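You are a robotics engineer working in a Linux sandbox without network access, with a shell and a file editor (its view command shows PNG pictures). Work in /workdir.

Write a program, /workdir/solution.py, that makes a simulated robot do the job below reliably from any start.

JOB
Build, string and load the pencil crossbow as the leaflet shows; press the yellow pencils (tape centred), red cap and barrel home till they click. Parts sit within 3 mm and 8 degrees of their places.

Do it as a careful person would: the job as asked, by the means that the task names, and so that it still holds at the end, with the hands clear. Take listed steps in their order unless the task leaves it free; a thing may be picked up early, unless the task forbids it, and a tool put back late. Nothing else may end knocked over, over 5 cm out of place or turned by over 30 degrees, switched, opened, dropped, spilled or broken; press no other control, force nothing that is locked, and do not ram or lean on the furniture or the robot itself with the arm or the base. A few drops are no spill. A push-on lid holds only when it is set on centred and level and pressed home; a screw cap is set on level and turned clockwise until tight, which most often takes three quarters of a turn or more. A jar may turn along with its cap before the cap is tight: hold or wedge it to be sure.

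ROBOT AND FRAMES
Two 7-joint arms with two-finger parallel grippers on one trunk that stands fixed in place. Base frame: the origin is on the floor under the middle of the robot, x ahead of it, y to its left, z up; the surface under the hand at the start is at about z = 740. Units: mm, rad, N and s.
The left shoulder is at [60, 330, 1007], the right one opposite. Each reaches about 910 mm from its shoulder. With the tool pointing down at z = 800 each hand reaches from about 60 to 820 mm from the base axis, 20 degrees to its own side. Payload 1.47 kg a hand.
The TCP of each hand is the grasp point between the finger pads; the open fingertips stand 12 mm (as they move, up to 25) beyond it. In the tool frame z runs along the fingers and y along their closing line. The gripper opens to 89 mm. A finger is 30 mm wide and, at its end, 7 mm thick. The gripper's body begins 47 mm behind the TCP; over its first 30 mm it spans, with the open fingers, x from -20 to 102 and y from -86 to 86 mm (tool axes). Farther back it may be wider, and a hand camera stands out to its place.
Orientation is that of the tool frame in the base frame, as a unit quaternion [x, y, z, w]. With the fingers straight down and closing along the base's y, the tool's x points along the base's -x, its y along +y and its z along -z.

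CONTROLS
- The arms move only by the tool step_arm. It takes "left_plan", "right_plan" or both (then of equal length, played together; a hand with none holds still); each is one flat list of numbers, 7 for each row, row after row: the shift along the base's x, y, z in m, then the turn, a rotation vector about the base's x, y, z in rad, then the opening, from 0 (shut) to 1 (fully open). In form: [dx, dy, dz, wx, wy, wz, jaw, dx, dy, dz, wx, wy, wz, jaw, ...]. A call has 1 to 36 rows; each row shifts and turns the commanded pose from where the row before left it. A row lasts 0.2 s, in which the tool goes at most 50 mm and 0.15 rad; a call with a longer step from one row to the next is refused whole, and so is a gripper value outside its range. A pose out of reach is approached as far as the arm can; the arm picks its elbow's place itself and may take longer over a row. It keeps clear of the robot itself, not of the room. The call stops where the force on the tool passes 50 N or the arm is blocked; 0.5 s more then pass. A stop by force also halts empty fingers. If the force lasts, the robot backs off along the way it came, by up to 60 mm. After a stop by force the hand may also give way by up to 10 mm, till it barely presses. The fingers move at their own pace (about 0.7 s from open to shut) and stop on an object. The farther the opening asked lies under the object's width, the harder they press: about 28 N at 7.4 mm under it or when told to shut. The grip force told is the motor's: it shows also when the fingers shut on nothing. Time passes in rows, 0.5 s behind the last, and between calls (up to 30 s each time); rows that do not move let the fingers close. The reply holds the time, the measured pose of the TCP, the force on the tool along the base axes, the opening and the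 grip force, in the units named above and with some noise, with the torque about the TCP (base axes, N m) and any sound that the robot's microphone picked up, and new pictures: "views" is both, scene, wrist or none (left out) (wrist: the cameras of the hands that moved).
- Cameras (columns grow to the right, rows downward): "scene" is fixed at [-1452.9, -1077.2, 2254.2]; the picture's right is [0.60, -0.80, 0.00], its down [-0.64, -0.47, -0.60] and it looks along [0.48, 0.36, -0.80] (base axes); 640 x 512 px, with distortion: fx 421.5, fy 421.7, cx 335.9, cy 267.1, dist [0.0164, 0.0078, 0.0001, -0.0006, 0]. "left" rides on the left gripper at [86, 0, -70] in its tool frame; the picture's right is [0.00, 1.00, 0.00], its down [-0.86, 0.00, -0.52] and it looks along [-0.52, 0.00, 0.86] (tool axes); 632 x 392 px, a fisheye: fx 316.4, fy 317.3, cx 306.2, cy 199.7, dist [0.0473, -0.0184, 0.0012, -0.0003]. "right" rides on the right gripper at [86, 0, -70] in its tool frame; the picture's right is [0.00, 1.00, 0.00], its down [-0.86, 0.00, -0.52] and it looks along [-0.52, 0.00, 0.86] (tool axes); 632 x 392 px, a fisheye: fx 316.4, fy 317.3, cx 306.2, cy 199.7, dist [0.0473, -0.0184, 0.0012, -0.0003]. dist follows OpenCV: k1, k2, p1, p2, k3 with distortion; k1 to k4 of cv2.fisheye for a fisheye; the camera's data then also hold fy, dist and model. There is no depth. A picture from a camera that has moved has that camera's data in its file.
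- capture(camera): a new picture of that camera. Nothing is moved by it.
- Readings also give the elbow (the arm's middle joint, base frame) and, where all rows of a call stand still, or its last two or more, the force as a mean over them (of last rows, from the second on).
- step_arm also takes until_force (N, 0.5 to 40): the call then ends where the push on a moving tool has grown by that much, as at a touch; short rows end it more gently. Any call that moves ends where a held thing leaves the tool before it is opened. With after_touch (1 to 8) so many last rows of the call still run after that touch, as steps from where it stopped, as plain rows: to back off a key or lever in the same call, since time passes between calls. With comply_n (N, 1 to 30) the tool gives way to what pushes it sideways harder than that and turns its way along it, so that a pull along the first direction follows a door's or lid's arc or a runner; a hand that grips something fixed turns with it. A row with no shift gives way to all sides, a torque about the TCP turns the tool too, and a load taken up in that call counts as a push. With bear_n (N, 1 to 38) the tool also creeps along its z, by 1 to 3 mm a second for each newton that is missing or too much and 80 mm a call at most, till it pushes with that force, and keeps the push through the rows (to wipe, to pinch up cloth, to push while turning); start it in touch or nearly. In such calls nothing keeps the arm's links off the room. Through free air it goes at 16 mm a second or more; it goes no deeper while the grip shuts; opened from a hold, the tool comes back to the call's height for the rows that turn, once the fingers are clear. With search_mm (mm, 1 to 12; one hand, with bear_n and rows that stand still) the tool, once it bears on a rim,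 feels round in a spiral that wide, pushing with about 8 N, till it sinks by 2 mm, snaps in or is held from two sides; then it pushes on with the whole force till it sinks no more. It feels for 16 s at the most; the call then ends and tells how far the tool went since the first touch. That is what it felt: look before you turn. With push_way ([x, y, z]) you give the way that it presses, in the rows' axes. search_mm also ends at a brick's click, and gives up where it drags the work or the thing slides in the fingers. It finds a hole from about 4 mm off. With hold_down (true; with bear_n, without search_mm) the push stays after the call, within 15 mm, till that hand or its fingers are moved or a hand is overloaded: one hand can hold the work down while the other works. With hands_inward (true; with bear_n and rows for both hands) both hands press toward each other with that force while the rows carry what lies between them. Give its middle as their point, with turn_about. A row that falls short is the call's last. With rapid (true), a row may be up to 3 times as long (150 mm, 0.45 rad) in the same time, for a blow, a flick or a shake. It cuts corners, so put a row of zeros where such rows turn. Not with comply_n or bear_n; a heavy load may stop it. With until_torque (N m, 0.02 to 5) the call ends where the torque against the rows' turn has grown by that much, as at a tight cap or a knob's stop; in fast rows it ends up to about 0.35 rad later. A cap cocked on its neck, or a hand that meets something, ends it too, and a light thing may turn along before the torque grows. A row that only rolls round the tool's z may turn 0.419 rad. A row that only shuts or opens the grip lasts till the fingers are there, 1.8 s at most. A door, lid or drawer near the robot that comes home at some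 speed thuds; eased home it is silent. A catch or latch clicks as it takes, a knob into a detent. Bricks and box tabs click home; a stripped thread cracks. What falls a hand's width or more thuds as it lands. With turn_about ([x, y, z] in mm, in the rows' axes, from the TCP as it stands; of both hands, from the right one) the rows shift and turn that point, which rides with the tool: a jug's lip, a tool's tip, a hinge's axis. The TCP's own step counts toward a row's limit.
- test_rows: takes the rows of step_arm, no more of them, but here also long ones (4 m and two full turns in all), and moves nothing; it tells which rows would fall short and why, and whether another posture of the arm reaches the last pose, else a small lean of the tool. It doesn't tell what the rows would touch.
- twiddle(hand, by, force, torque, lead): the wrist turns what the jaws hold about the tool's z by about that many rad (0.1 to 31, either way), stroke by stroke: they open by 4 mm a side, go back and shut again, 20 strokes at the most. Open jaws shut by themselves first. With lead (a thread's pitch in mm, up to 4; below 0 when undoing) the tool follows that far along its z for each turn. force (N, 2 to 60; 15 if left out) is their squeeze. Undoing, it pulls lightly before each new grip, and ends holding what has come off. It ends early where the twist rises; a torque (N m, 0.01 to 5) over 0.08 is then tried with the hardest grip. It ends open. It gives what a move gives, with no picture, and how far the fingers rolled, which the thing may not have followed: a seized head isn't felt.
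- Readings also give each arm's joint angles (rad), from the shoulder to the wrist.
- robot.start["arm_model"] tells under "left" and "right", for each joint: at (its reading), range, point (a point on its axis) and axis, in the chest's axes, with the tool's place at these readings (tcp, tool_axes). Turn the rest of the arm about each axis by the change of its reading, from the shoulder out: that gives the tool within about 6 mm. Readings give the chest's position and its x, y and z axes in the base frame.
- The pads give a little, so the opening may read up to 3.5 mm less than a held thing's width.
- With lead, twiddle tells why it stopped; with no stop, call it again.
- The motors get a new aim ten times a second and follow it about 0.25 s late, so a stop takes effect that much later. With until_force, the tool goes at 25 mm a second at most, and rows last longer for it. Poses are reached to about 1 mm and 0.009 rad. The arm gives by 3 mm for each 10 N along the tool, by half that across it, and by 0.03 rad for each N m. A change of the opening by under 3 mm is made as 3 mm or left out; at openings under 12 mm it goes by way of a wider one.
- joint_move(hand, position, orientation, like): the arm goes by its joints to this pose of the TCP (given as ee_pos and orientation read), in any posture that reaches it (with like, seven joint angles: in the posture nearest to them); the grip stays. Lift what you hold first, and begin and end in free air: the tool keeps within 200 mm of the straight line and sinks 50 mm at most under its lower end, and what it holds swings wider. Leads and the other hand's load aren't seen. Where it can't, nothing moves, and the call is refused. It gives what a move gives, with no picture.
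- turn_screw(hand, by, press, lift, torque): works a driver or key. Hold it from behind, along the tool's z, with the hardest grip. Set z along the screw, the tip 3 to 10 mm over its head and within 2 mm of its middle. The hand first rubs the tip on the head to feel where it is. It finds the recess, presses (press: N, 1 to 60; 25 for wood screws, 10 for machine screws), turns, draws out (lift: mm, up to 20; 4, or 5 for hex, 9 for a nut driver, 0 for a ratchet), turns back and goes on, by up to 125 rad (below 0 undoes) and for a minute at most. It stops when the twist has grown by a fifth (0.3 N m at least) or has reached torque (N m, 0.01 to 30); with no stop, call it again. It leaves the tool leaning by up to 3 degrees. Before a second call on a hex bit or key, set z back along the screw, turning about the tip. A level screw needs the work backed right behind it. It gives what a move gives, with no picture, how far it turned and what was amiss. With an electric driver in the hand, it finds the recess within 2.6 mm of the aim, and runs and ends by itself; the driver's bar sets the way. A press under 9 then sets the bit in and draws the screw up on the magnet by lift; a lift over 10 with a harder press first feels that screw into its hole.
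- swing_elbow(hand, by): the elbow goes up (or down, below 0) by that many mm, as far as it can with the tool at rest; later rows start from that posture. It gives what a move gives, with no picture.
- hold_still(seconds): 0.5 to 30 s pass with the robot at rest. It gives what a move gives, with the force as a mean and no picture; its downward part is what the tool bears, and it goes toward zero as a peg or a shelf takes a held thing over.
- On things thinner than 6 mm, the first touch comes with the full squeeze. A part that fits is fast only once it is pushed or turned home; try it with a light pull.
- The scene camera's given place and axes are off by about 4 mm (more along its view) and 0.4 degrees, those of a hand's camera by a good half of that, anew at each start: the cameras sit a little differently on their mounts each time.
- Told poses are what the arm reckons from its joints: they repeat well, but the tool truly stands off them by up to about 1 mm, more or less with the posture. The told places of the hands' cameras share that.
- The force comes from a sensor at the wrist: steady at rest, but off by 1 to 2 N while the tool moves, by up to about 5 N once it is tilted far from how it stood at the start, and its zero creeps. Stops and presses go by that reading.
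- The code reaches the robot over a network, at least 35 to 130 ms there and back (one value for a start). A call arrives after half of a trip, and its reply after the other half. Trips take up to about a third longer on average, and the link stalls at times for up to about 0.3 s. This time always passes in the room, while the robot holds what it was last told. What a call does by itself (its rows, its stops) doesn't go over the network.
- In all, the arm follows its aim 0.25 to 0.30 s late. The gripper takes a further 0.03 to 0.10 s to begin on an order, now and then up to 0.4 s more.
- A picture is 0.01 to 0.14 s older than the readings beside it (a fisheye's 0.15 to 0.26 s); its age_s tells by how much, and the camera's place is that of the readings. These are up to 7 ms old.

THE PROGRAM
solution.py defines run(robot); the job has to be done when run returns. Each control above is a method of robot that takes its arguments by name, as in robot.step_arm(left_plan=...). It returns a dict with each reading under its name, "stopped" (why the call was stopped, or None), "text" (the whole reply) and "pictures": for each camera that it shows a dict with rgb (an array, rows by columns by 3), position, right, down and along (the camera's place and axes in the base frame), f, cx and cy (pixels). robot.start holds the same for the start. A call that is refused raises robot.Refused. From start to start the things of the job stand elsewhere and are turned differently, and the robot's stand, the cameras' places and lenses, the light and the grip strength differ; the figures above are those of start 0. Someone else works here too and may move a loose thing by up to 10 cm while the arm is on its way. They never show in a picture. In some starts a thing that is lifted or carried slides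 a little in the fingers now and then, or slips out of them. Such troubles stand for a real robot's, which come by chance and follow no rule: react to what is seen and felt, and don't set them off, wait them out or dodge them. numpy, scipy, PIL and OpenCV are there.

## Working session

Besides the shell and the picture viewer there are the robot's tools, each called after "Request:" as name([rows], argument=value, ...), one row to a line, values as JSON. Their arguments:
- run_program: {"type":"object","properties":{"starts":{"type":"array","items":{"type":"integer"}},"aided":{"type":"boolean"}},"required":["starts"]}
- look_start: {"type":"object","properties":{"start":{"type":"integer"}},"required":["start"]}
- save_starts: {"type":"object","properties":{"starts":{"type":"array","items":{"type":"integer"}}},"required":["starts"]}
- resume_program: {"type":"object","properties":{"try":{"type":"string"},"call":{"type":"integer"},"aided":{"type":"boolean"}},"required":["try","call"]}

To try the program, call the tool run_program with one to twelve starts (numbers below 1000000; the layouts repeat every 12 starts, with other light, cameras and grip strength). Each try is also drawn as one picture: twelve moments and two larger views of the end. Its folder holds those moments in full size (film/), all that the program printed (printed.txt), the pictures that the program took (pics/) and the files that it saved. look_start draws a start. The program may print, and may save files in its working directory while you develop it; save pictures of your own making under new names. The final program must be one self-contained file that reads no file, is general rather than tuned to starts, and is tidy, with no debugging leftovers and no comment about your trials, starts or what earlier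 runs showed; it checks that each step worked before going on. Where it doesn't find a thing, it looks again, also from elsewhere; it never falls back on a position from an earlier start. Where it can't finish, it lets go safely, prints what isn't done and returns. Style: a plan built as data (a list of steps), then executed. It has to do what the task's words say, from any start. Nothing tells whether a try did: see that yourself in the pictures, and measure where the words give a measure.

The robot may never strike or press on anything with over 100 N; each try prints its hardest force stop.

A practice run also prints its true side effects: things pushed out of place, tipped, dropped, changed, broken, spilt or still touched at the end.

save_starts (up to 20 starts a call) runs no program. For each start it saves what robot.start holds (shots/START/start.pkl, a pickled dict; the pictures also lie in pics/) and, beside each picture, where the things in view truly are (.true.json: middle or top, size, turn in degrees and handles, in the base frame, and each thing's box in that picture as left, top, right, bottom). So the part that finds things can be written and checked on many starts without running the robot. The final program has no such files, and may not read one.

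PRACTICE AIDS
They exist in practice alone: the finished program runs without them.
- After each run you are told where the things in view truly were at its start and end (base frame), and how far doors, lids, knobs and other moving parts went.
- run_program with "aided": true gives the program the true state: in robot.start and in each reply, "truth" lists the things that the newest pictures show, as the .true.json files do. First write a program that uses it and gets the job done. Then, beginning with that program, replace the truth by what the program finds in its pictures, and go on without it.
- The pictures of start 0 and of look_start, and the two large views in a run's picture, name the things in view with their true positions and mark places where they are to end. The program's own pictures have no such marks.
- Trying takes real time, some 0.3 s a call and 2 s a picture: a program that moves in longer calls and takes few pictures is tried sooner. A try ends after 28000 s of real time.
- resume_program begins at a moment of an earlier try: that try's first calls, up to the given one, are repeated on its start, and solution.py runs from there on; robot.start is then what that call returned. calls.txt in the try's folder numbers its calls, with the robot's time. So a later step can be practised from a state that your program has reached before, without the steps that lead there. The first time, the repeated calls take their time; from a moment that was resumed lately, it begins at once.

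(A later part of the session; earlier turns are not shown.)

```bash
cd /workdir; sed -n 331,650p src/h_steps.py
```

```text
    guides = [Part(part.kind, part.T, (1, 0.4, 0.02, 1e-4, 1e-4, 0.004)) for part in known]
    fit(guides, [view], (3, 2, 1.5), cell.bodies(known) + screens, settle=False)
    local = np.array([inverse(goal(cell, name)) @ guide.T for guide in guides])
    slopes = local[:, 1, 0] / local[:, 0, 0]
    aside = np.mean(local[:, 1, 3] - slopes * local[:, 0, 3])
    log("   guides", round(aside, 2), np.degrees(slopes), [round(float(g.score), 2) for g in guides])
    return goal(cell, name) @ shift(y=aside) @ turn(EZ, np.degrees(slopes.mean()))


def slide(cell, arm, T, thread):
    """Pushes the load along its guides step by step, giving way sideways. Gives how far it stays from its seat."""
    rest, axes = arm.feel(), T[:3, :3] * [thread.sign, 1, 1]
    for _ in range(60):
        cell.check_load(arm)
        short, aside, _ = (T - arm.tool() @ arm.load.T)[:3, 3] @ axes
        force = (arm.force() - rest) @ axes
        log("      slide", rel(T, arm.tool() @ arm.load.T), "F", force, "M", arm.read("ft_torque") @ axes)
        entering = short > thread.entry - 4
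        most = 2.5 if thread.sign < 0 else 5 if short < 1.5 else (5 if entering else 9) + 4 * min(cell.attempt, 3)
        if short < thread.stop + 0.3 or -force[0] > most or abs(aside) > 3.5:
            break
        step = 1.0 if entering or short < 2.5 else min(4, 1 + (thread.entry - short) / 6, short - 1.6)
        give = np.where(np.abs(force[1:]) > 0.4, force[1:] * [0.12, 0.2], 0)
        arm.play([arm.row(np.r_[axes @ [min(step, short - thread.stop), *give], 0, 0, 0])] + arm.still(3))
    return short


def finish_slide(cell, arm, name, thread):
    """Makes up for what the jig has given way."""
    if thread.sign > 0 and cell.refit("jig", [arm.look()], [arm.load], reach=6):
        T = goal(cell, name)
        if (T - arm.tool() @ arm.load.T)[:3, 3] @ T[:3, 0] > 0.8:
            slide(cell, arm, T, thread)


def enter(cell, arm, name, thread):
    """Feels the guides' height with the load, then slides it onto them."""
    view = sight_load(cell, arm)
    T = on_guides(cell, name, thread, view, [arm.load])
    resting = out_from(T, thread, thread.rest, thread.rise)
    if min(cell.room(arm, holding(arm, U), arm.width) for U in (resting, out_from(T, thread, thread.stop))) < -0.5:
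        raise Failure(f"the {name} has slid too far in the fingers")
    arm.settle(holding(arm, raised(resting, 4)))
    touched = arm.move(holding(arm, raised(resting, -5)), mm=0.5, until_force=1 if thread.sign < 0 else 1.5)
    cell.check_load(arm)
    felt = (resting - arm.tool() @ arm.load.T)[2, 3]
    log("   touch", rel(resting, arm.tool() @ arm.load.T), bool(touched))
    if not touched:
        raise Failure(f"the {name} did not meet its guides")
    arm.load.T = arm.load.T @ shift(z=felt)
    arm.lift(3)
    arm.move(holding(arm, out_from(T, thread, thread.entry + 4, thread.rise + 3)), mm=8)
    for aside, up in ((0, 0), (0, 0.7), (0, -0.7), (0.8, 0), (-0.8, 0), (0, 1.4), (0, -1.4), (1.5, 0), (-1.5, 0)):
        start = holding(arm, out_from(T, thread, thread.entry + 3, up) @ shift(y=aside))
        arm.move(start, mm=6, until_force=4)
        arm.settle(start, 0.15)
        depth = thread.entry - slide(cell, arm, T, thread)
        if depth > 13:
            return finish_slide(cell, arm, name, thread)
        log("   jammed", aside, up)
        arm.move(shift(*-(5 + max(depth, 0)) * thread.sign * T[:3, 0]) @ arm.tool(), mm=3, rest=1)
        if depth > 4.5:
            break
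    arm.lift(APPROACH)
    raise Failure(f"the {name} does not go on")


def stations(cell, name):
    """The poses of a part resting on its guides, before their ends, and where the hand leaves it."""
    thread = THREADS[SEATS[name][0]]
    return [out_from(goal(cell, name), thread, *at) for at in ((thread.rest, thread.rise), (thread.entry + 4, 0), (max(thread.stop, 0), 0))]


def mount(cell, name, part, bring=None):
    """Takes a loose part, has it brought to the jig, and slides it onto its guides. Gives the arm that did it."""
    thread, poses = THREADS[part.kind], stations(cell, name)
    if engaged(part, goal(cell, name)):
        adopt(cell, name, part)
        return cell.handiest(part.middle(), thread.hands)
    arm = fetch(cell, part, Seat(poses, thread.hands, 0, 0)).arm
    if bring:
        bring(arm, raised(poses[0], 9))
    else:
        carry_over(cell, arm, raised(poses[0], 9))
    if thread.sign > 0:
        hold_jig(cell, arm, [holding(arm, T) for T in [raised(poses[2], APPROACH)] + poses[1:]])
    enter(cell, arm, name, thread)
    adopt(cell, name, let_go(cell, arm))
    free_jig(cell)
    return arm


def grip_on_guides(cell, name):
    """Grips a sleeve where it sits on its pencils, and has the jig held."""
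    part, T = disown(cell, name), goal(cell, name)
    thread = THREADS[part.kind]
    part.T = out_from(T, thread, -misplacement(part, T)[0][0])
    poses = [part.T] + stations(cell, name)[1:]
    choice = choose(cell, part, [Seat(poses, thread.hands, 0, 0)], grips(part.kind, True), [np.eye(4)])
    if choice is None:
        raise Failure(f"the {name} can't be gripped where it sits")
    pick(cell, choice, lift=0)
    hold_jig(cell, choice.arm, [U @ choice.grip.tool for U in [raised(T, APPROACH)] + poses])
    return choice.arm


def readjust(cell, name):
    """Slides a sleeve along its pencils into its place. Gives the arm that did it."""
    arm, T = grip_on_guides(cell, name), goal(cell, name)
    if apply(inverse(T) @ arm.tool(), arm.load.T[:3, 3])[0] < 0:
        slide(cell, arm, T, THREADS[arm.load.kind])
    else:
        arm.move(holding(arm, T), mm=1, until_force=8, rest=2)
    adopt(cell, name, let_go(cell, arm))
    free_jig(cell)
    return arm


def thread_on(cell, name):
    """Slides a band or the peg onto its pair of pencils while the other hand holds the jig."""
    kind = SEATS[name][0]
    verify(cell, mount(cell, name, cell.locate(kind, THREADS[kind].hands, goal(cell, name)[:3, 3])), name)


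def ready(cell, part, way):
    """Whether a tip stands where it was left, with its string leaving it that way."""
    left_there = cell.combed is not None and np.linalg.norm(part.middle() - cell.combed) < 15
    return left_there and upright(part) and abs(wrap(string_way(part, twin(cell, part)) - way)) < 28


def straighten(cell, name):
    """Gets a tip to stand with its string running straight from its shut end. Gives that tip, or one that is on the bow."""
    for _ in range(4):
        part = cell.locate("tip", HANDS, goal(cell, name)[:3, 3] if cell.combed is None else cell.combed)
        if engaged(part, goal(cell, name)):
            return part
        other = cell.locate("tip", HANDS, part.middle(), besides=part)
        if ready(cell, part, 172):
            return part
        comb(cell, take_anyhow(cell, [part, other]))
    raise Failure("the tips did not come to stand with their string straight")


def first_tip(cell, name):
    """Slides one tip onto the bow, and leaves the other standing on the jig."""
    def bring(arm, T):
        stand_twin(cell, arm, T, apply(cell.jig(), LANDING))
        carry_slowly(cell, arm, [pose(T[:3, :3], apply(cell.jig(), [-40, -95, 125])), T])

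    part, cell.combed = straighten(cell, name), None
    verify(cell, mount(cell, name, part, bring), name)


def take_off(cell, name):
    """Draws a part off its guides again, and sets it down."""
    arm = grip_on_guides(cell, name)
    arm.move(holding(arm, stations(cell, name)[1]), mm=2, until_force=15)
    arm.lift(APPROACH, until_force=6)
    free_jig(cell)
    cell.combed = None
    empty_hands(cell)


def second_tip(cell, name):
    """Turns the waiting tip to face the first, and slides it onto the bow. Where it has fallen, the stringing begins anew."""
    for _ in range(4):
        if "right tip" not in cell.built:
            first_tip(cell, "right tip")
        part = cell.locate("tip", HANDS, goal(cell, name)[:3, 3])
        if engaged(part, goal(cell, name)) or ready(cell, part, 0):
            cell.combed = None
            return verify(cell, mount(cell, name, part, lambda arm, T: lead(cell, arm, (97,), 22, T)), name)
        arm = upright(part) and take_by_pin(cell, part)
        set_waiting(cell, arm) if arm else take_off(cell, "right tip")
    raise Failure("the second tip did not come to face the first")


def string_shows(cell, view):
    """How clearly the string stands out from the red cap, on the straight line from tip to tip."""
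    line = np.linspace(*[apply(cell.built[name].T, RING) for name in ("right tip", "left tip")], 85)[37:48]
    across = np.arange(-5, 5.1, 0.25)[:, None, None] * cell.jig()[:3, 0]
    red = sample(colour_map(view, "red"), view.project(line + across)).mean(1)
    log("      string", red[::2].round(1))
    return min(red[:8].max(), red[-8:].max()) - red[8:-8].min()


def check_string(cell, name):
    """Looks whether the string runs straight. If it is caught somewhere, the second tip comes off to be put on anew."""
    if name not in cell.built:
        second_tip(cell, name)
    middle = apply(cell.jig(), [0, 0, 72])
    for _ in range(3):
        views = cell.inspect(cell.handiest(middle, ("right",)), middle, CHECK_VIEWS)
        if not cell.refit("jig", views):
            raise Failure("the jig is not where it was")
        if max(string_shows(cell, view) for view in views) > 0.25:
            return
        cell.misses += 1
    take_off(cell, name)
    raise Failure("the string does not run straight")


def load(cell, name):
    """Slides the dart's shaft into the barrel, and pushes its head home."""
    arm = mount(cell, name, cell.locate("dart", HANDS, goal(cell, name)[:3, 3]))
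    if misplacement(cell.built[name], goal(cell, name))[0][0] > 2:
        arm = shove(cell, name, goal(cell, name))
    verify(cell, arm, name)


def confirm(cell, name):
    """Looks at a sleeve once more, and slides it back if later work has moved it. A tip in its way comes off for that."""
    tip = {"right band": "right tip", "left band": "left tip"}.get(name)
    for needed in filter(None, (name, tip)):
        if needed not in cell.built:
            {"right tip": first_tip, "left tip": second_tip}.get(needed, thread_on)(cell, needed)
    arm = cell.handiest(goal(cell, name)[:3, 3], ("right",))
    for _ in range(2):
        if not examine(cell, arm, name):
            raise Failure(f"the {name} was not made out")
        if in_place(cell.built[name], goal(cell, name)):
            return
        cell.misses += 1
    if tip:
        take_off(cell, tip)
    verify(cell, arm, name)
    raise Failure(f"the {name} had moved out of its place")


PLAN = [
    (lay, "saddle"),
    (lay, "first yellow pencil"), (press, "first yellow pencil"),
    (lay, "second yellow pencil"), (press, "second yellow pencil"),
    (lay, "first green pencil"), (lay, "second green pencil"),
    (lay, "cap"), (press, "cap"),
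    (thread_on, "right band"), (thread_on, "left band"),
    (thread_on, "peg"),
    (straighten, "right tip"),
    (lay, "barrel"), (press, "barrel"),
    (first_tip, "right tip"), (confirm, "right band"),
    (second_tip, "left tip"), (confirm, "left band"), (check_string, "left tip"),
    (load, "dart"),
    (confirm, "right tip"), (confirm, "peg"),
]
ATTEMPTS = 7


# ---------------------------------------------------------------- carrying out the plan

def put_away(cell, arm):
    """Sets the load down where it can be taken again."""
    if arm.load.kind == "tip":
        return comb(cell, arm) if twin(cell, arm.load) in cell.loose else set_waiting(cell, arm)
    R = arm.tool() @ arm.load.T
    poses = [resting_on(arm.load.kind, turn(EZ, yaw) @ R, place) for place in free_places(cell, arm.load)
             for yaw in (0, 45, -45, 90, -90, 135, -135, 180)]
    poses = [T for T in poses if arm.chain.posture(holding(arm, T)) is not None] or poses
    set_down(cell, arm, max(poses, key=lambda T: round(cell.room(arm, holding(arm, raised(T, 6)), arm.width + RELEASE, 5, arm.load))))


def empty_hands(cell):
    """Lets go of the jig, and sets down what a hand still holds: at worst, on whatever is under it."""
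    for arm in cell.arms.values():
        held = arm.load and arm.load.kind in THREADS and Part(arm.load.kind, arm.tool() @ arm.load.T)
        if held and any(engaged(held, goal(cell, name)) for name, (kind, _) in SEATS.items() if kind == held.kind):
            let_go(cell, arm)
    free_jig(cell)
    for arm in cell.arms.values():
        try:
            cell.check_load(arm)
            if arm.load:
                arm.lift(25, until_force=6)
                put_away(cell, arm)
        except Failure:
            if arm.load:
                arm.move(raised(arm.tool(), TABLE + fingertip(arm.width) - arm.tool()[2, 3]), mm=4, until_force=2)
                let_go(cell, arm)


def perform(cell, action, name):
    """Tries a step until it has worked. Gives the last trouble if it never did."""
    trouble, cell.misses = None, 0
    for cell.attempt in range(ATTEMPTS):
        try:
            log("STEP", action.__name__, name, cell.attempt, cell.rig.reply["clock"])
            empty_hands(cell)
            if not cell.surveys or cell.attempt in (3, 5) or "jig" in str(trouble):
                cell.survey()
            refasten(cell)
            action(cell, name)
            return None
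        except (Failure, cell.rig.robot.Refused) as failure:
            log("FAILURE", failure, WHERE())
            trouble = failure
            if cell.unverified in cell.built:
                disown(cell, cell.unverified)
    return trouble


def stand_back(cell):
    for finish in (empty_hands, lambda c: c.park(c.arms["left"]), lambda c: c.park(c.arms["right"])):
        try:
            finish(cell)
        except (Failure, cell.rig.robot.Refused) as failure:
            print("While standing back:", failure)


def run(robot):
    cell = Cell(robot, [kind for kind, _ in SEATS.values()])
    for number, (action, name) in enumerate(PLAN):
        trouble = perform(cell, action, name)
        if trouble:
            print(f"Stopped because {trouble}. Not done:", "; ".join(f"{a.__name__} {n}" for a, n in PLAN[number:]))
            break
    else:
        print("The crossbow is built, strung and loaded.")
    stand_back(cell)
```

```bash
cd /workdir; cat src/e_arm.py src/f_cell.py
```

```text
# ---------------------------------------------------------------- moving the arms

FULL_OPENING = 89.0
SHOULDER = {"left": np.array([60.0, 330.0, 1007.0]), "right": np.array([60.0, -330.0, 1007.0])}
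PARK = {hand: shift(275, 490 * side, 1060) @ turn(EZ, 180 + 37 * side) @ DOWN for hand, side in zip(HANDS, (1, -1))}
WRIST, REACH = 247.0, 730.0


def stance(T):
    """A tool pose as place, lean from the vertical (a rotation vector) and yaw."""
    axis = np.cross(-EZ, T[:3, 2])
    lean = unit(axis) * np.arctan2(np.linalg.norm(axis), -T[2, 2])
    return np.r_[T[:3, 3], lean, heading(-rotation(-lean) @ T[:3, 0])]


def from_stance(s):
    return pose(rotation(s[3:6]), s[:3]) @ turn(EZ, s[6]) @ DOWN


def leaning(yaw, toward, degrees):
    """A tool orientation whose fingers point some degrees off the vertical, toward a heading."""
    return turn(EZ, toward) @ turn(EY, -degrees) @ turn(EZ, yaw - toward) @ DOWN


def between(stances, mm, rad):
    """Poses along straight legs through the stances, no farther apart than the given steps."""
    poses = []
    for a, b in zip(stances, stances[1:]):
        d = b - a
        turning = np.hypot(np.linalg.norm(d[3:6]), np.radians(d[6]) * (1 + 0.3 * np.linalg.norm(a[3:6] + b[3:6])))
        count = int(np.ceil(max(np.linalg.norm(d[:3]) / mm, turning / rad, 1e-3)))
        poses += [from_stance(a + d * (k + 1) / count) for k in range(count)]
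    return poses


class Chain:
    """An arm's joints, for choosing postures with the elbow up and room left in every joint."""

    def __init__(self, start, hand):
        self.hand, model = hand, start["arm_model"][hand]
        chest = pose(np.array(start["chest axes"], float).T, start["chest position"])
        self.at, self.range = np.array(model["at"]), np.array(model["range"])
        self.points, self.axes = apply(chest, model["point"]), unit(np.array(model["axis"]) @ chest[:3, :3].T)
        self.tool = chest @ pose(Rotation.from_matrix(np.array(model["tool_axes"]).T).as_matrix(), model["tcp"])

    def forward(self, joints):
        """The tool's pose, and the joints' points and axes."""
        T, points, axes = np.eye(4), [], []
        for point, axis, change in zip(self.points, self.axes, joints - self.at):
            points.append(apply(T, point))
            axes.append(T[:3, :3] @ axis)
            R = rotation(axis * change)
            T = T @ pose(R, point - R @ point)
        return T @ self.tool, np.array(points), np.array(axes)

    def links(self, joints):
        """Points along the arm from the elbow to the hand."""
        T, points, _ = self.forward(joints)
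        line = [points[3], points[5], apply(T, [0, 0, -WRIST]), points[6]]
        return np.vstack([np.linspace(a, b, 10) for a, b in zip(line, line[1:])])

    def posture(self, target):
        """Elbow-up joint angles for a tool pose, or None where it lies at or beyond the arm's limits."""
        offset = apply(target, [0, 0, -WRIST]) - SHOULDER[self.hand]
        if np.linalg.norm(offset) > REACH:
            return None
        side = -1 if self.hand == "left" else 1
        joints, free = np.array([side * np.radians(heading(offset)), 0.2, 0, 2, 0, 1, 0]), [0, 1, 3, 4, 5, 6]
        for _ in range(30):
            T, points, axes = self.forward(joints)
            miss = twist_between(T, target) * [1, 1, 1, 300, 300, 300]
            if np.linalg.norm(miss) < 0.5:
                joints[6] = np.radians(wrap(np.degrees(joints[6])))
                spare = np.ptp(self.range, axis=1) / 2 - np.abs(joints - self.range.mean(1))
                return joints if joints[3] > 0.3 and abs(joints[5]) > 0.2 and spare.min() > 0.15 else None
            J = np.hstack([np.cross(axes, T[:3, 3] - points), 300 * axes])[free].T
            step = np.linalg.solve(J.T @ J + 30 * np.eye(6), J.T @ miss)
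            joints[free] += step / max(1, np.abs(step).max() / 0.5)
        return None


class Arm:
    """One arm with its gripper and camera. Poses are the tool's true ones, as far as they are known."""

    def __init__(self, rig, hand):
        self.rig, self.hand = rig, hand
        self.mount = Mount(self.reading(), rig.robot.start["pictures"][hand])
        self.chain = Chain(rig.robot.start, hand)
        self.jaw = FULL_OPENING
        self.load, self.width = None, 0.0

    def read(self, name):
        return np.array(self.rig.reply[f"{self.hand}_{name}"], float)

    def reading(self):
        return pose(Rotation.from_quat(self.read("orientation")).as_matrix(), self.read("ee_pos"))

    def tool(self):
        return self.mount.true_tool(self.reading())

    def opening(self):
        return float(self.read("opening"))

    def force(self):
        return self.read("contact_force")

    def joints(self):
        return self.read("joint angles")

    def bearing(self, point):
        return heading(point - SHOULDER[self.hand])

    def stances(self, targets):
        """The stances from here through the targets, each yaw taken the way that the last joint can go."""
        side = 1 if self.hand == "left" else -1
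        path = [stance(self.tool())]
        middle = path[0][6] - self.bearing(path[0][:3]) - side * np.degrees(self.joints()[6])
        for T in targets:
            s = stance(T)
            centre = middle + self.bearing(s[:3])
            short = path[-1][6] + wrap(s[6] - path[-1][6])
            s[6] = short if abs(short - path[-1][6]) < 12 or abs(short - centre) < 180 else centre + wrap(s[6] - centre)
            path.append(s)
        return path

    def row(self, twist):
        return np.r_[twist[:3] / 1000, twist[3:], self.jaw / FULL_OPENING]

    def rows(self, poses):
        return [self.row(twist_between(a, b)) for a, b in zip([self.tool()] + poses, poses)]

    def still(self, count):
        return [self.row(np.zeros(6))] * count

    def plan(self, rows):
        return {self.hand + "_plan": [float(x) for row in rows for x in row]}

    def reaches(self, targets):
        """Whether the arm can go through all the targets from where it is."""
        rows = self.rows(between(self.stances(targets), 150, 0.45))
        try:
            return "every row is in reach" in self.rig.robot.test_rows(**self.plan(rows[:36]))["text"]
        except self.rig.robot.Refused:
            return False

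    def play(self, rows, **options):
        """Sends rows. Gives the reason why they were stopped, if they were."""
        for k in range(0, len(rows), 36):
            self.rig.take(self.rig.robot.step_arm(**self.plan(rows[k:k + 36]), **options))
            if self.rig.reply["stopped"]:
                break
        return self.rig.reply["stopped"]

    def move(self, *targets, mm=45.0, rad=0.135, rest=0, **options):
        return self.play(self.rows(between(self.stances(targets), mm, rad)) + self.still(rest), **options)

    def swing(self, T, joints):
        """Goes to a pose in free air by the joints. Tells whether it got there."""
        told = self.mount.reading_for(T)
        try:
            self.rig.take(self.rig.robot.joint_move(
                hand=self.hand, position=told[:3, 3].tolist(), like=joints.tolist(),
                orientation=Rotation.from_matrix(told[:3, :3]).as_quat().tolist()))
        except self.rig.robot.Refused as refusal:
            log("   refused", refusal)
            return False
        return self.at(T)

    def at(self, T):
        distance, degrees = apart(self.tool(), T)
        return distance < 6 and degrees < 4

    def settle(self, target, within=0.25):
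        """Creeps up to a nearby pose until the readings agree with it, unless something is in the way."""
        rest = self.force()
        for _ in range(4):
            if max(apart(self.tool(), target)) < within or np.linalg.norm(self.force() - rest) > 5:
                break
            self.move(target, mm=10, rest=1)

    def lift(self, by, **options):
        return self.move(raised(self.tool(), by), mm=15, **options)

    def feel(self):
        self.play(self.still(3))
        return self.force()

    def set_jaw(self, opening):
        if opening != self.jaw:
            self.jaw = opening
            self.play(self.still(2))

    def look(self):
        picture = self.rig.robot.capture(camera=self.hand)["pictures"][self.hand]
        return View(self.hand, self.mount, picture, self.read("ee_pos"), self.opening())


class Rig:
    """The robot, its last readings, and how many clips it has heard take and come undone."""

    def __init__(self, robot):
        self.robot, self.reply = robot, robot.start
        self.clicks = self.undone = 0
        self.arms = {hand: Arm(self, hand) for hand in HANDS}

    def take(self, reply):
        self.reply = reply
        self.clicks += any(word in str(reply.get("heard")) for word in ("snap", "click"))
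        self.undone += "pop" in str(reply.get("heard"))
        if "passed its limit" in str(reply["stopped"]):
            raise Failure("a hand ran into something")

    def other(self, arm):
        return self.arms["left" if arm.hand == "right" else "right"]
# ---------------------------------------------------------------- knowing the table, and getting about over it

# x, y, z and yaw of the hands' views of the whole table
SURVEY = {"left": [(330, 400, 990, 36), (560, 400, 1045, 32), (560, 130, 1045, 2), (330, 130, 990, 0)],
          "right": [(330, -340, 990, -26), (560, -340, 1045, -25), (560, -100, 1045, 0), (330, -80, 990, 0)]}
# Views of one point: turn and lean of the hand, then the point's polar angle, side angle and distance from the camera
CALIBRATION = [(0, 0, 20, 0, 200), (0, 25, 25, 0, 170), (55, 0, 30, 20, 150), (115, 0, 35, -15, 150), (175, 0, 35, 10, 150)]
CLOSE_UP = [(0, 0, 18, -28, 165), (0, 0, 18, 28, 165), (0, 0, 40, 0, 165)]
ROD_VIEWS = [(0, 0, 24, -22, 195), (0, 0, 24, 22, 195)]
CHECK_VIEWS = [(0, 0, 22, -25, 160), (0, 0, 22, 25, 160)]
SEARCH_ORDER = ("saddle", "cap", "tip", "yellow", "green", "barrel", "dart", "peg", "band")
# Margins round the boards, along x and y: where the parts are laid out, and where the table ends
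LAID_OUT, TABLE_TOP = (-15, 200, -130, 60), (-25, 260, -170, 120)
WALL = 305.0  # from the middle of the rack to the wall on its left, at the least
SLIDING = (5, 5, 0.01, 1e-4, 1e-4, 0.04)


def around(point, reach):
    return point[0] - reach, point[0] + reach, point[1] - reach, point[1] + reach


def lifted(hand, T, z):
    """A tool pose brought up to a height, and in toward the shoulder as far as the arm's reach asks."""
    T = raised(T, max(z - T[2, 3], 0))
    wrist = apply(T, [0, 0, -WRIST]) - SHOULDER[hand]
    excess = np.linalg.norm(wrist[:2]) - np.sqrt(max((REACH - 8) ** 2 - wrist[2] ** 2, 0))
    return shift(*-unit(wrist[:2]) * max(excess, 0)) @ T


class Cell:
    """What is known of the things on the table: the furniture, the loose parts and those that are built in."""

    def __init__(self, robot, kinds):
        self.rig = Rig(robot)
        self.arms = self.rig.arms
        self.kinds = kinds
        self.furniture, self.built, self.loose = {}, {}, []
        self.decoys, self.spoilt = [], []
        self.surveys = self.misses = self.attempt = self.clicks = 0
        self.holder = self.combed = self.unverified = None

    def bodies(self, without=()):
        return [b for b in [*self.furniture.values(), *self.built.values(), *self.loose] if b not in without]

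    def jig(self):
        return self.furniture["jig"].T

    def move_furniture(self, kind, T):
        log("      moved", kind, rel(self.furniture[kind].T, T))
        for part in self.built.values() if kind == "jig" else ():
            part.T = T @ inverse(self.jig()) @ part.T
        self.furniture[kind].T = T

    # ------------------------------------------------------------ free room

    def room(self, arm, T, opening, limit=12.0, load=None, without=(), alone=False):
        """How far the hand at a pose, with its load, is from all else, up to a limit. Alone, it has no other hand to mind."""
        obstacles, other = self.bodies(without), self.rig.other(arm)
        wall = self.furniture["rack"].T[1, 3] + WALL if "rack" in self.furniture else np.inf
        if not alone:
            obstacles += [Body(shape, other.tool()) for shape in hand_shapes(other.opening())]
        for mover in [Body(shape, T) for shape in hand_shapes(opening)] + ([Body(load.shape, T @ load.T)] if load else []):
            limit = min(clearance(mover, obstacles, limit), wall - apply(mover.T, mover.shape.corners)[:, 1].max())
            if limit < 0:
                break
        return limit

    def free(self, arm, poses, margin):
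        """Whether the hand can go through poses, keeping as much of a margin as it has at their ends."""
        def room(T):
            return self.room(arm, T, arm.opening(), margin, arm.load)

        least = min(room(arm.tool()), max(room(poses[-1]), 1.0)) - 1
        return all(room(T) > least for T in poses)

    # ------------------------------------------------------------ travel

    def follow(self, arm, path, margin=14, **pace):
        """Goes along straight legs, if they are free and in reach. Tells whether it got to their end."""
        if not self.free(arm, between(arm.stances(path), 12, 0.1), margin) or not arm.reaches(path):
            return False
        arm.move(*path, rest=2, **pace)
        self.check_load(arm)
        return arm.at(path[-1])

    def glide(self, arm, target):
        here = arm.tool()
        near = apart(here, target)[0] < 200 or arm.load
        low = max(here[2, 3], target[2, 3], TABLE + 80)
        paths = [[lifted(arm.hand, here, z), lifted(arm.hand, target, z), target] for z in low + np.array([0, 20, 40, 70, 110])]
        return any(self.follow(arm, path) for path in [[target]] * bool(near) + paths)

    def swing(self, arm, target):
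        for z in TABLE + np.array([140, 210, 290]):
            start, end = lifted(arm.hand, arm.tool(), z), lifted(arm.hand, target, z)
            joints = arm.chain.posture(end)
            if joints is None:
                continue
            if not arm.at(start):
                arm.move(start)
                self.check_load(arm)
            if self.free(arm, [arm.chain.forward(q)[0] for q in np.linspace(arm.joints(), joints, 40)], 25):
                arrived = arm.swing(end, joints)
                self.check_load(arm)
                if arrived:
                    return self.follow(arm, [target])
        return False

    def travel(self, arm, target, opening=None):
        """Takes a hand through free air to a pose: by the joints where it is far, but low down with a load."""
        other = self.rig.other(arm)
        if self.holder is None and target is not PARK[arm.hand]:
            self.park(other)
        if opening is not None and opening < arm.jaw and self.room(arm, arm.tool(), opening) > 3:
            arm.set_jaw(opening)
        distance, degrees = apart(arm.tool(), target)
        ways = [self.glide, self.swing] if arm.load or distance < 250 and degrees < 45 else [self.swing, self.glide]
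        if not any(way(arm, target) for way in ways):
            log("   no direct way", stance(arm.tool()), stance(target))
            if not self.swing(arm, PARK[arm.hand]) or not any(way(arm, target) for way in ways):
                self.misses += 1
                raise Failure(f"the {arm.hand} hand found no way to its aim")
        if opening is not None:
            arm.set_jaw(opening)

    def park(self, arm):
        if not arm.at(PARK[arm.hand]):
            self.travel(arm, PARK[arm.hand])

    def check_load(self, arm):
        """Where the load has left the fingers, notes where to look for it."""
        if arm.load and arm.opening() < 0.5 * arm.width:
            part, arm.load = Part(arm.load.kind, arm.tool() @ arm.load.T), None
            part.T = raised(part.T, TABLE + 15 - part.middle()[2])
            self.loose.append(part)
            raise Failure(f"the {part.kind} slipped out of the fingers")

    # ------------------------------------------------------------ looking

    def viewpoint(self, arm, point, yaw, lean, polar, side, distance):
        """A tool pose that is free and in reach, from which the camera sees a point as nearly as it can the way asked."""
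        ray = unit([-np.sin(np.radians(polar)), np.tan(np.radians(side)), np.cos(np.radians(polar))])
        for farther, more in sorted(itertools.product((0, 20, 45), (0, 10, 20, 30)), key=sum):
            R = leaning(yaw, arm.bearing(point), lean + more)
            T = shift(*point - apply(R, arm.mount.place()[:3, 3] + (distance + farther) * ray)) @ R
            if self.room(arm, T, FULL_OPENING, 16) > 15 and self.room(arm, T, arm.jaw, 5) > 4 and arm.chain.posture(T) is not None:
                return T
        return None

    def inspect(self, arm, point, wishes, yaws=None):
        """Pictures of a point. After a miss they are taken from another side."""
        if self.holder is None:
            self.park(self.rig.other(arm))
        side = 1 if arm.hand == "left" else -1
        if yaws is None:
            yaws = arm.bearing(point) + 180 + np.array([0, 110, -110, 55, -55, 150, -150])
            if np.linalg.norm(arm.tool()[:3, 3] - point) < 150:
                yaws = np.r_[stance(arm.tool())[6], yaws]
        choices = ([self.viewpoint(arm, point, yaw + side * wish[0], *wish[1:]) for wish in wishes] for yaw in np.roll(yaws, -self.misses))
        best = []
        for poses in choices:
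            best = max(best, [T for T in poses if T is not None], key=len)
            if len(best) == len(wishes):
                break
        if not best:
            raise Failure("a place can't be seen from anywhere")
        views = []
        for T in best:
            self.travel(arm, T, FULL_OPENING)
            views.append(arm.look())
        return views

    def refit(self, kind, views, screens=(), reach=3):
        """Finds a piece of furniture again near where it was. Tells whether it was there."""
        known = self.furniture[kind]
        body, screens = Part(kind, known.T, SLIDING), self.bodies([known]) + list(screens)
        align(body, views, grid(reach, reach, 0), screens, most=400)
        fit([body], views, (4, 3, 2, 1.5), screens)
        log("      refit", kind, round(body.score, 2), round(body.support))
        if body.score > 0.42 and body.support > 40:
            self.move_furniture(kind, body.T)
            return True
        return False

    def survey(self):
        """Looks over the whole table, and finds the furniture and the parts that are missing."""
        views = []
        for hand, places in SURVEY.items():
            for x, y, z, yaw in places:
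                self.travel(self.arms[hand], shift(x, y, z) @ turn(EZ, yaw) @ DOWN, FULL_OPENING)
                views.append(self.arms[hand].look())
            learn_wood(views[-len(places):])
        for kind in BOARDS + ("leaflet",):
            if kind not in self.furniture:
                self.furniture[kind] = find_furniture(kind, views, self.bodies())
                log("   furniture", kind, self.furniture[kind].middle(), round(heading(self.furniture[kind].T[:3, 0]), 1), round(self.furniture[kind].score, 2))
            elif kind in BOARDS and not self.refit(kind, views, reach=8):
                self.move_furniture(kind, find_furniture(kind, views, [b for b in self.furniture.values() if b.kind != kind]).T)
        if not self.surveys:
            self.calibrate()
            for kind in BOARDS[1:]:
                self.refit(kind, views)
        self.spot_parts(views)
        self.surveys += 1

    def calibrate(self):
        point, views = apply(self.jig(), [-10, 0, 55]), []
        for hand, side in (("right", -1), ("left", 1)):
            arm = self.arms[hand]
            views += self.inspect(arm, point, CALIBRATION, [arm.bearing(point) + side * a for a in (30, 50, 75)])
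        jig = calibrate(Part("jig", self.jig(), ON_TABLE), views)
        log("   calibrated", round(jig.score, 2), [arm.mount.error for arm in self.arms.values()])
        if jig.score < 0.6 or any(np.abs(arm.mount.error / Mount.SPREAD).max() > 5 for arm in self.arms.values()):
            self.furniture = {}
            for arm in self.arms.values():
                arm.mount.error = np.zeros_like(Mount.SPREAD)
            raise Failure("the jig was not made out")
        self.move_furniture("jig", jig.T)

    def span(self, boards, margins):
        """The least and most x, and then y, of some boards with margins around them."""
        corners = np.vstack([apply(self.furniture[board].T, SHAPES[board].corners) for board in boards])
        return np.c_[corners.min(0), corners.max(0)][:2].ravel() + margins

    def spot_parts(self, views):
        """Looks for the parts that are missing: at first where they are laid out, later all over the table."""
        for kind in SEARCH_ORDER:
            area, heights = self.span(BOARDS, TABLE_TOP), (25, 17, 5, 33, 45, 57, 69)
            if not self.surveys:
                area, heights = (self.span(["rack"], 0), [25]) if kind in RODS else (self.span(BOARDS, LAID_OUT), [17])
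            for _ in range(self.kinds.count(kind) - sum(part.kind == kind for part in self.bodies())):
                known = self.bodies() + [d for d in self.decoys if d.kind == kind][-3:]
                spots = sight(kind, views, area, known, heights, 8 if COLOURS[kind] == "rough" else 3 if self.surveys else 1)
                part = identify(kind, spots, views, self.bodies(), False)
                self.loose += [part] if part else []

    def make_out(self, guess, views, reach):
        """The part at or near a guess in close pictures, or None."""
        known, spot = self.bodies([guess]) + [arm.load for arm in self.arms.values() if arm.load], guess.spot()
        area = np.clip(around(spot[:3, 3], reach), *self.span(BOARDS, TABLE_TOP).reshape(2, 2).repeat(2, 0).T) + [-4, 4, -4, 4]
        spots = sight(guess.kind, views, area, known, range(5, 76, 7))
        if guess.colour in HUES and guess.kind not in RODS:
            spots = [focused(sighted, guess.colour, views) for sighted in spots]
        if not spots or guess.colour == "rough" and apart(spots[0], spot)[0] > 5:
            spots.append(spot)
        part = identify(guess.kind, spots, views, known, True, guess.T)
        least = LEAST_MERIT[guess.kind] - 0.03 * min(self.misses, 4)
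        return part if part and part.convincing() and part.merit > least else None

    def study(self, guess, arm):
        """Takes a close look at a loose part, and at those next to it. Gives the part as it truly lies, or None."""
        for _ in range(3):
            point = guess.middle()
            if guess.kind in RODS:
                aslant = sorted(heading(guess.T[:3, 0]) + np.arange(45, 360, 90), key=lambda yaw: -abs(wrap(yaw - arm.bearing(point))))
                views = self.inspect(arm, point, ROD_VIEWS, aslant)
            else:
                views = self.inspect(arm, point, CLOSE_UP)
            for kind in BOARDS:
                if gap(guess, self.furniture[kind], 40) < 40:
                    self.refit(kind, views)
            part = self.make_out(guess, views, 18)
            if part is None or part.merit < LEAST_MERIT[part.kind] + 0.12:
                part = max(filter(None, [part, self.make_out(guess, views, 140)]), key=lambda part: part.merit, default=None)
            self.loose.remove(guess)
            if part is None:
                self.decoys.append(guess)
                self.misses += 1
                return None
            self.loose.append(part)
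            if np.linalg.norm(part.middle() - point) < 30:
                break
            guess = part
        for other in [other for other in self.loose if other is not part and gap(part, other, 26) < 26]:
            seen = self.make_out(other, views, 12) or other
            other.T, other.score = seen.T, seen.score
            if gap(part, other, 0) < -3:
                self.loose.remove(other)
        log("   studied", part.kind, part.middle(), "tilt", round(angle(part.T[:3, 2], EZ), 1), "yaw", round(heading(part.T[:3, 0]), 1), round(part.score, 2), TRUTH(part))
        return part

    def locate(self, kind, hands, near, besides=None):
        """A loose part of a kind, freshly studied: the one nearest to a point."""
        for _ in range(7):
            guesses = [part for part in self.loose if part.kind == kind and part is not besides]
            if not guesses:
                self.survey()
                continue
            guess = min(guesses, key=lambda part: np.linalg.norm(part.middle() - near))
            part = self.study(guess, self.handiest(guess.middle(), hands))
            if part:
                return part
        raise Failure(f"no {kind} was found")

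    def handiest(self, point, hands=HANDS):
        """The arm that reaches a point best, those named being preferred."""
        return self.arms[min(HANDS, key=lambda h: np.linalg.norm((point - SHOULDER[h])[:2]) - 250 * (h in hands))]
```

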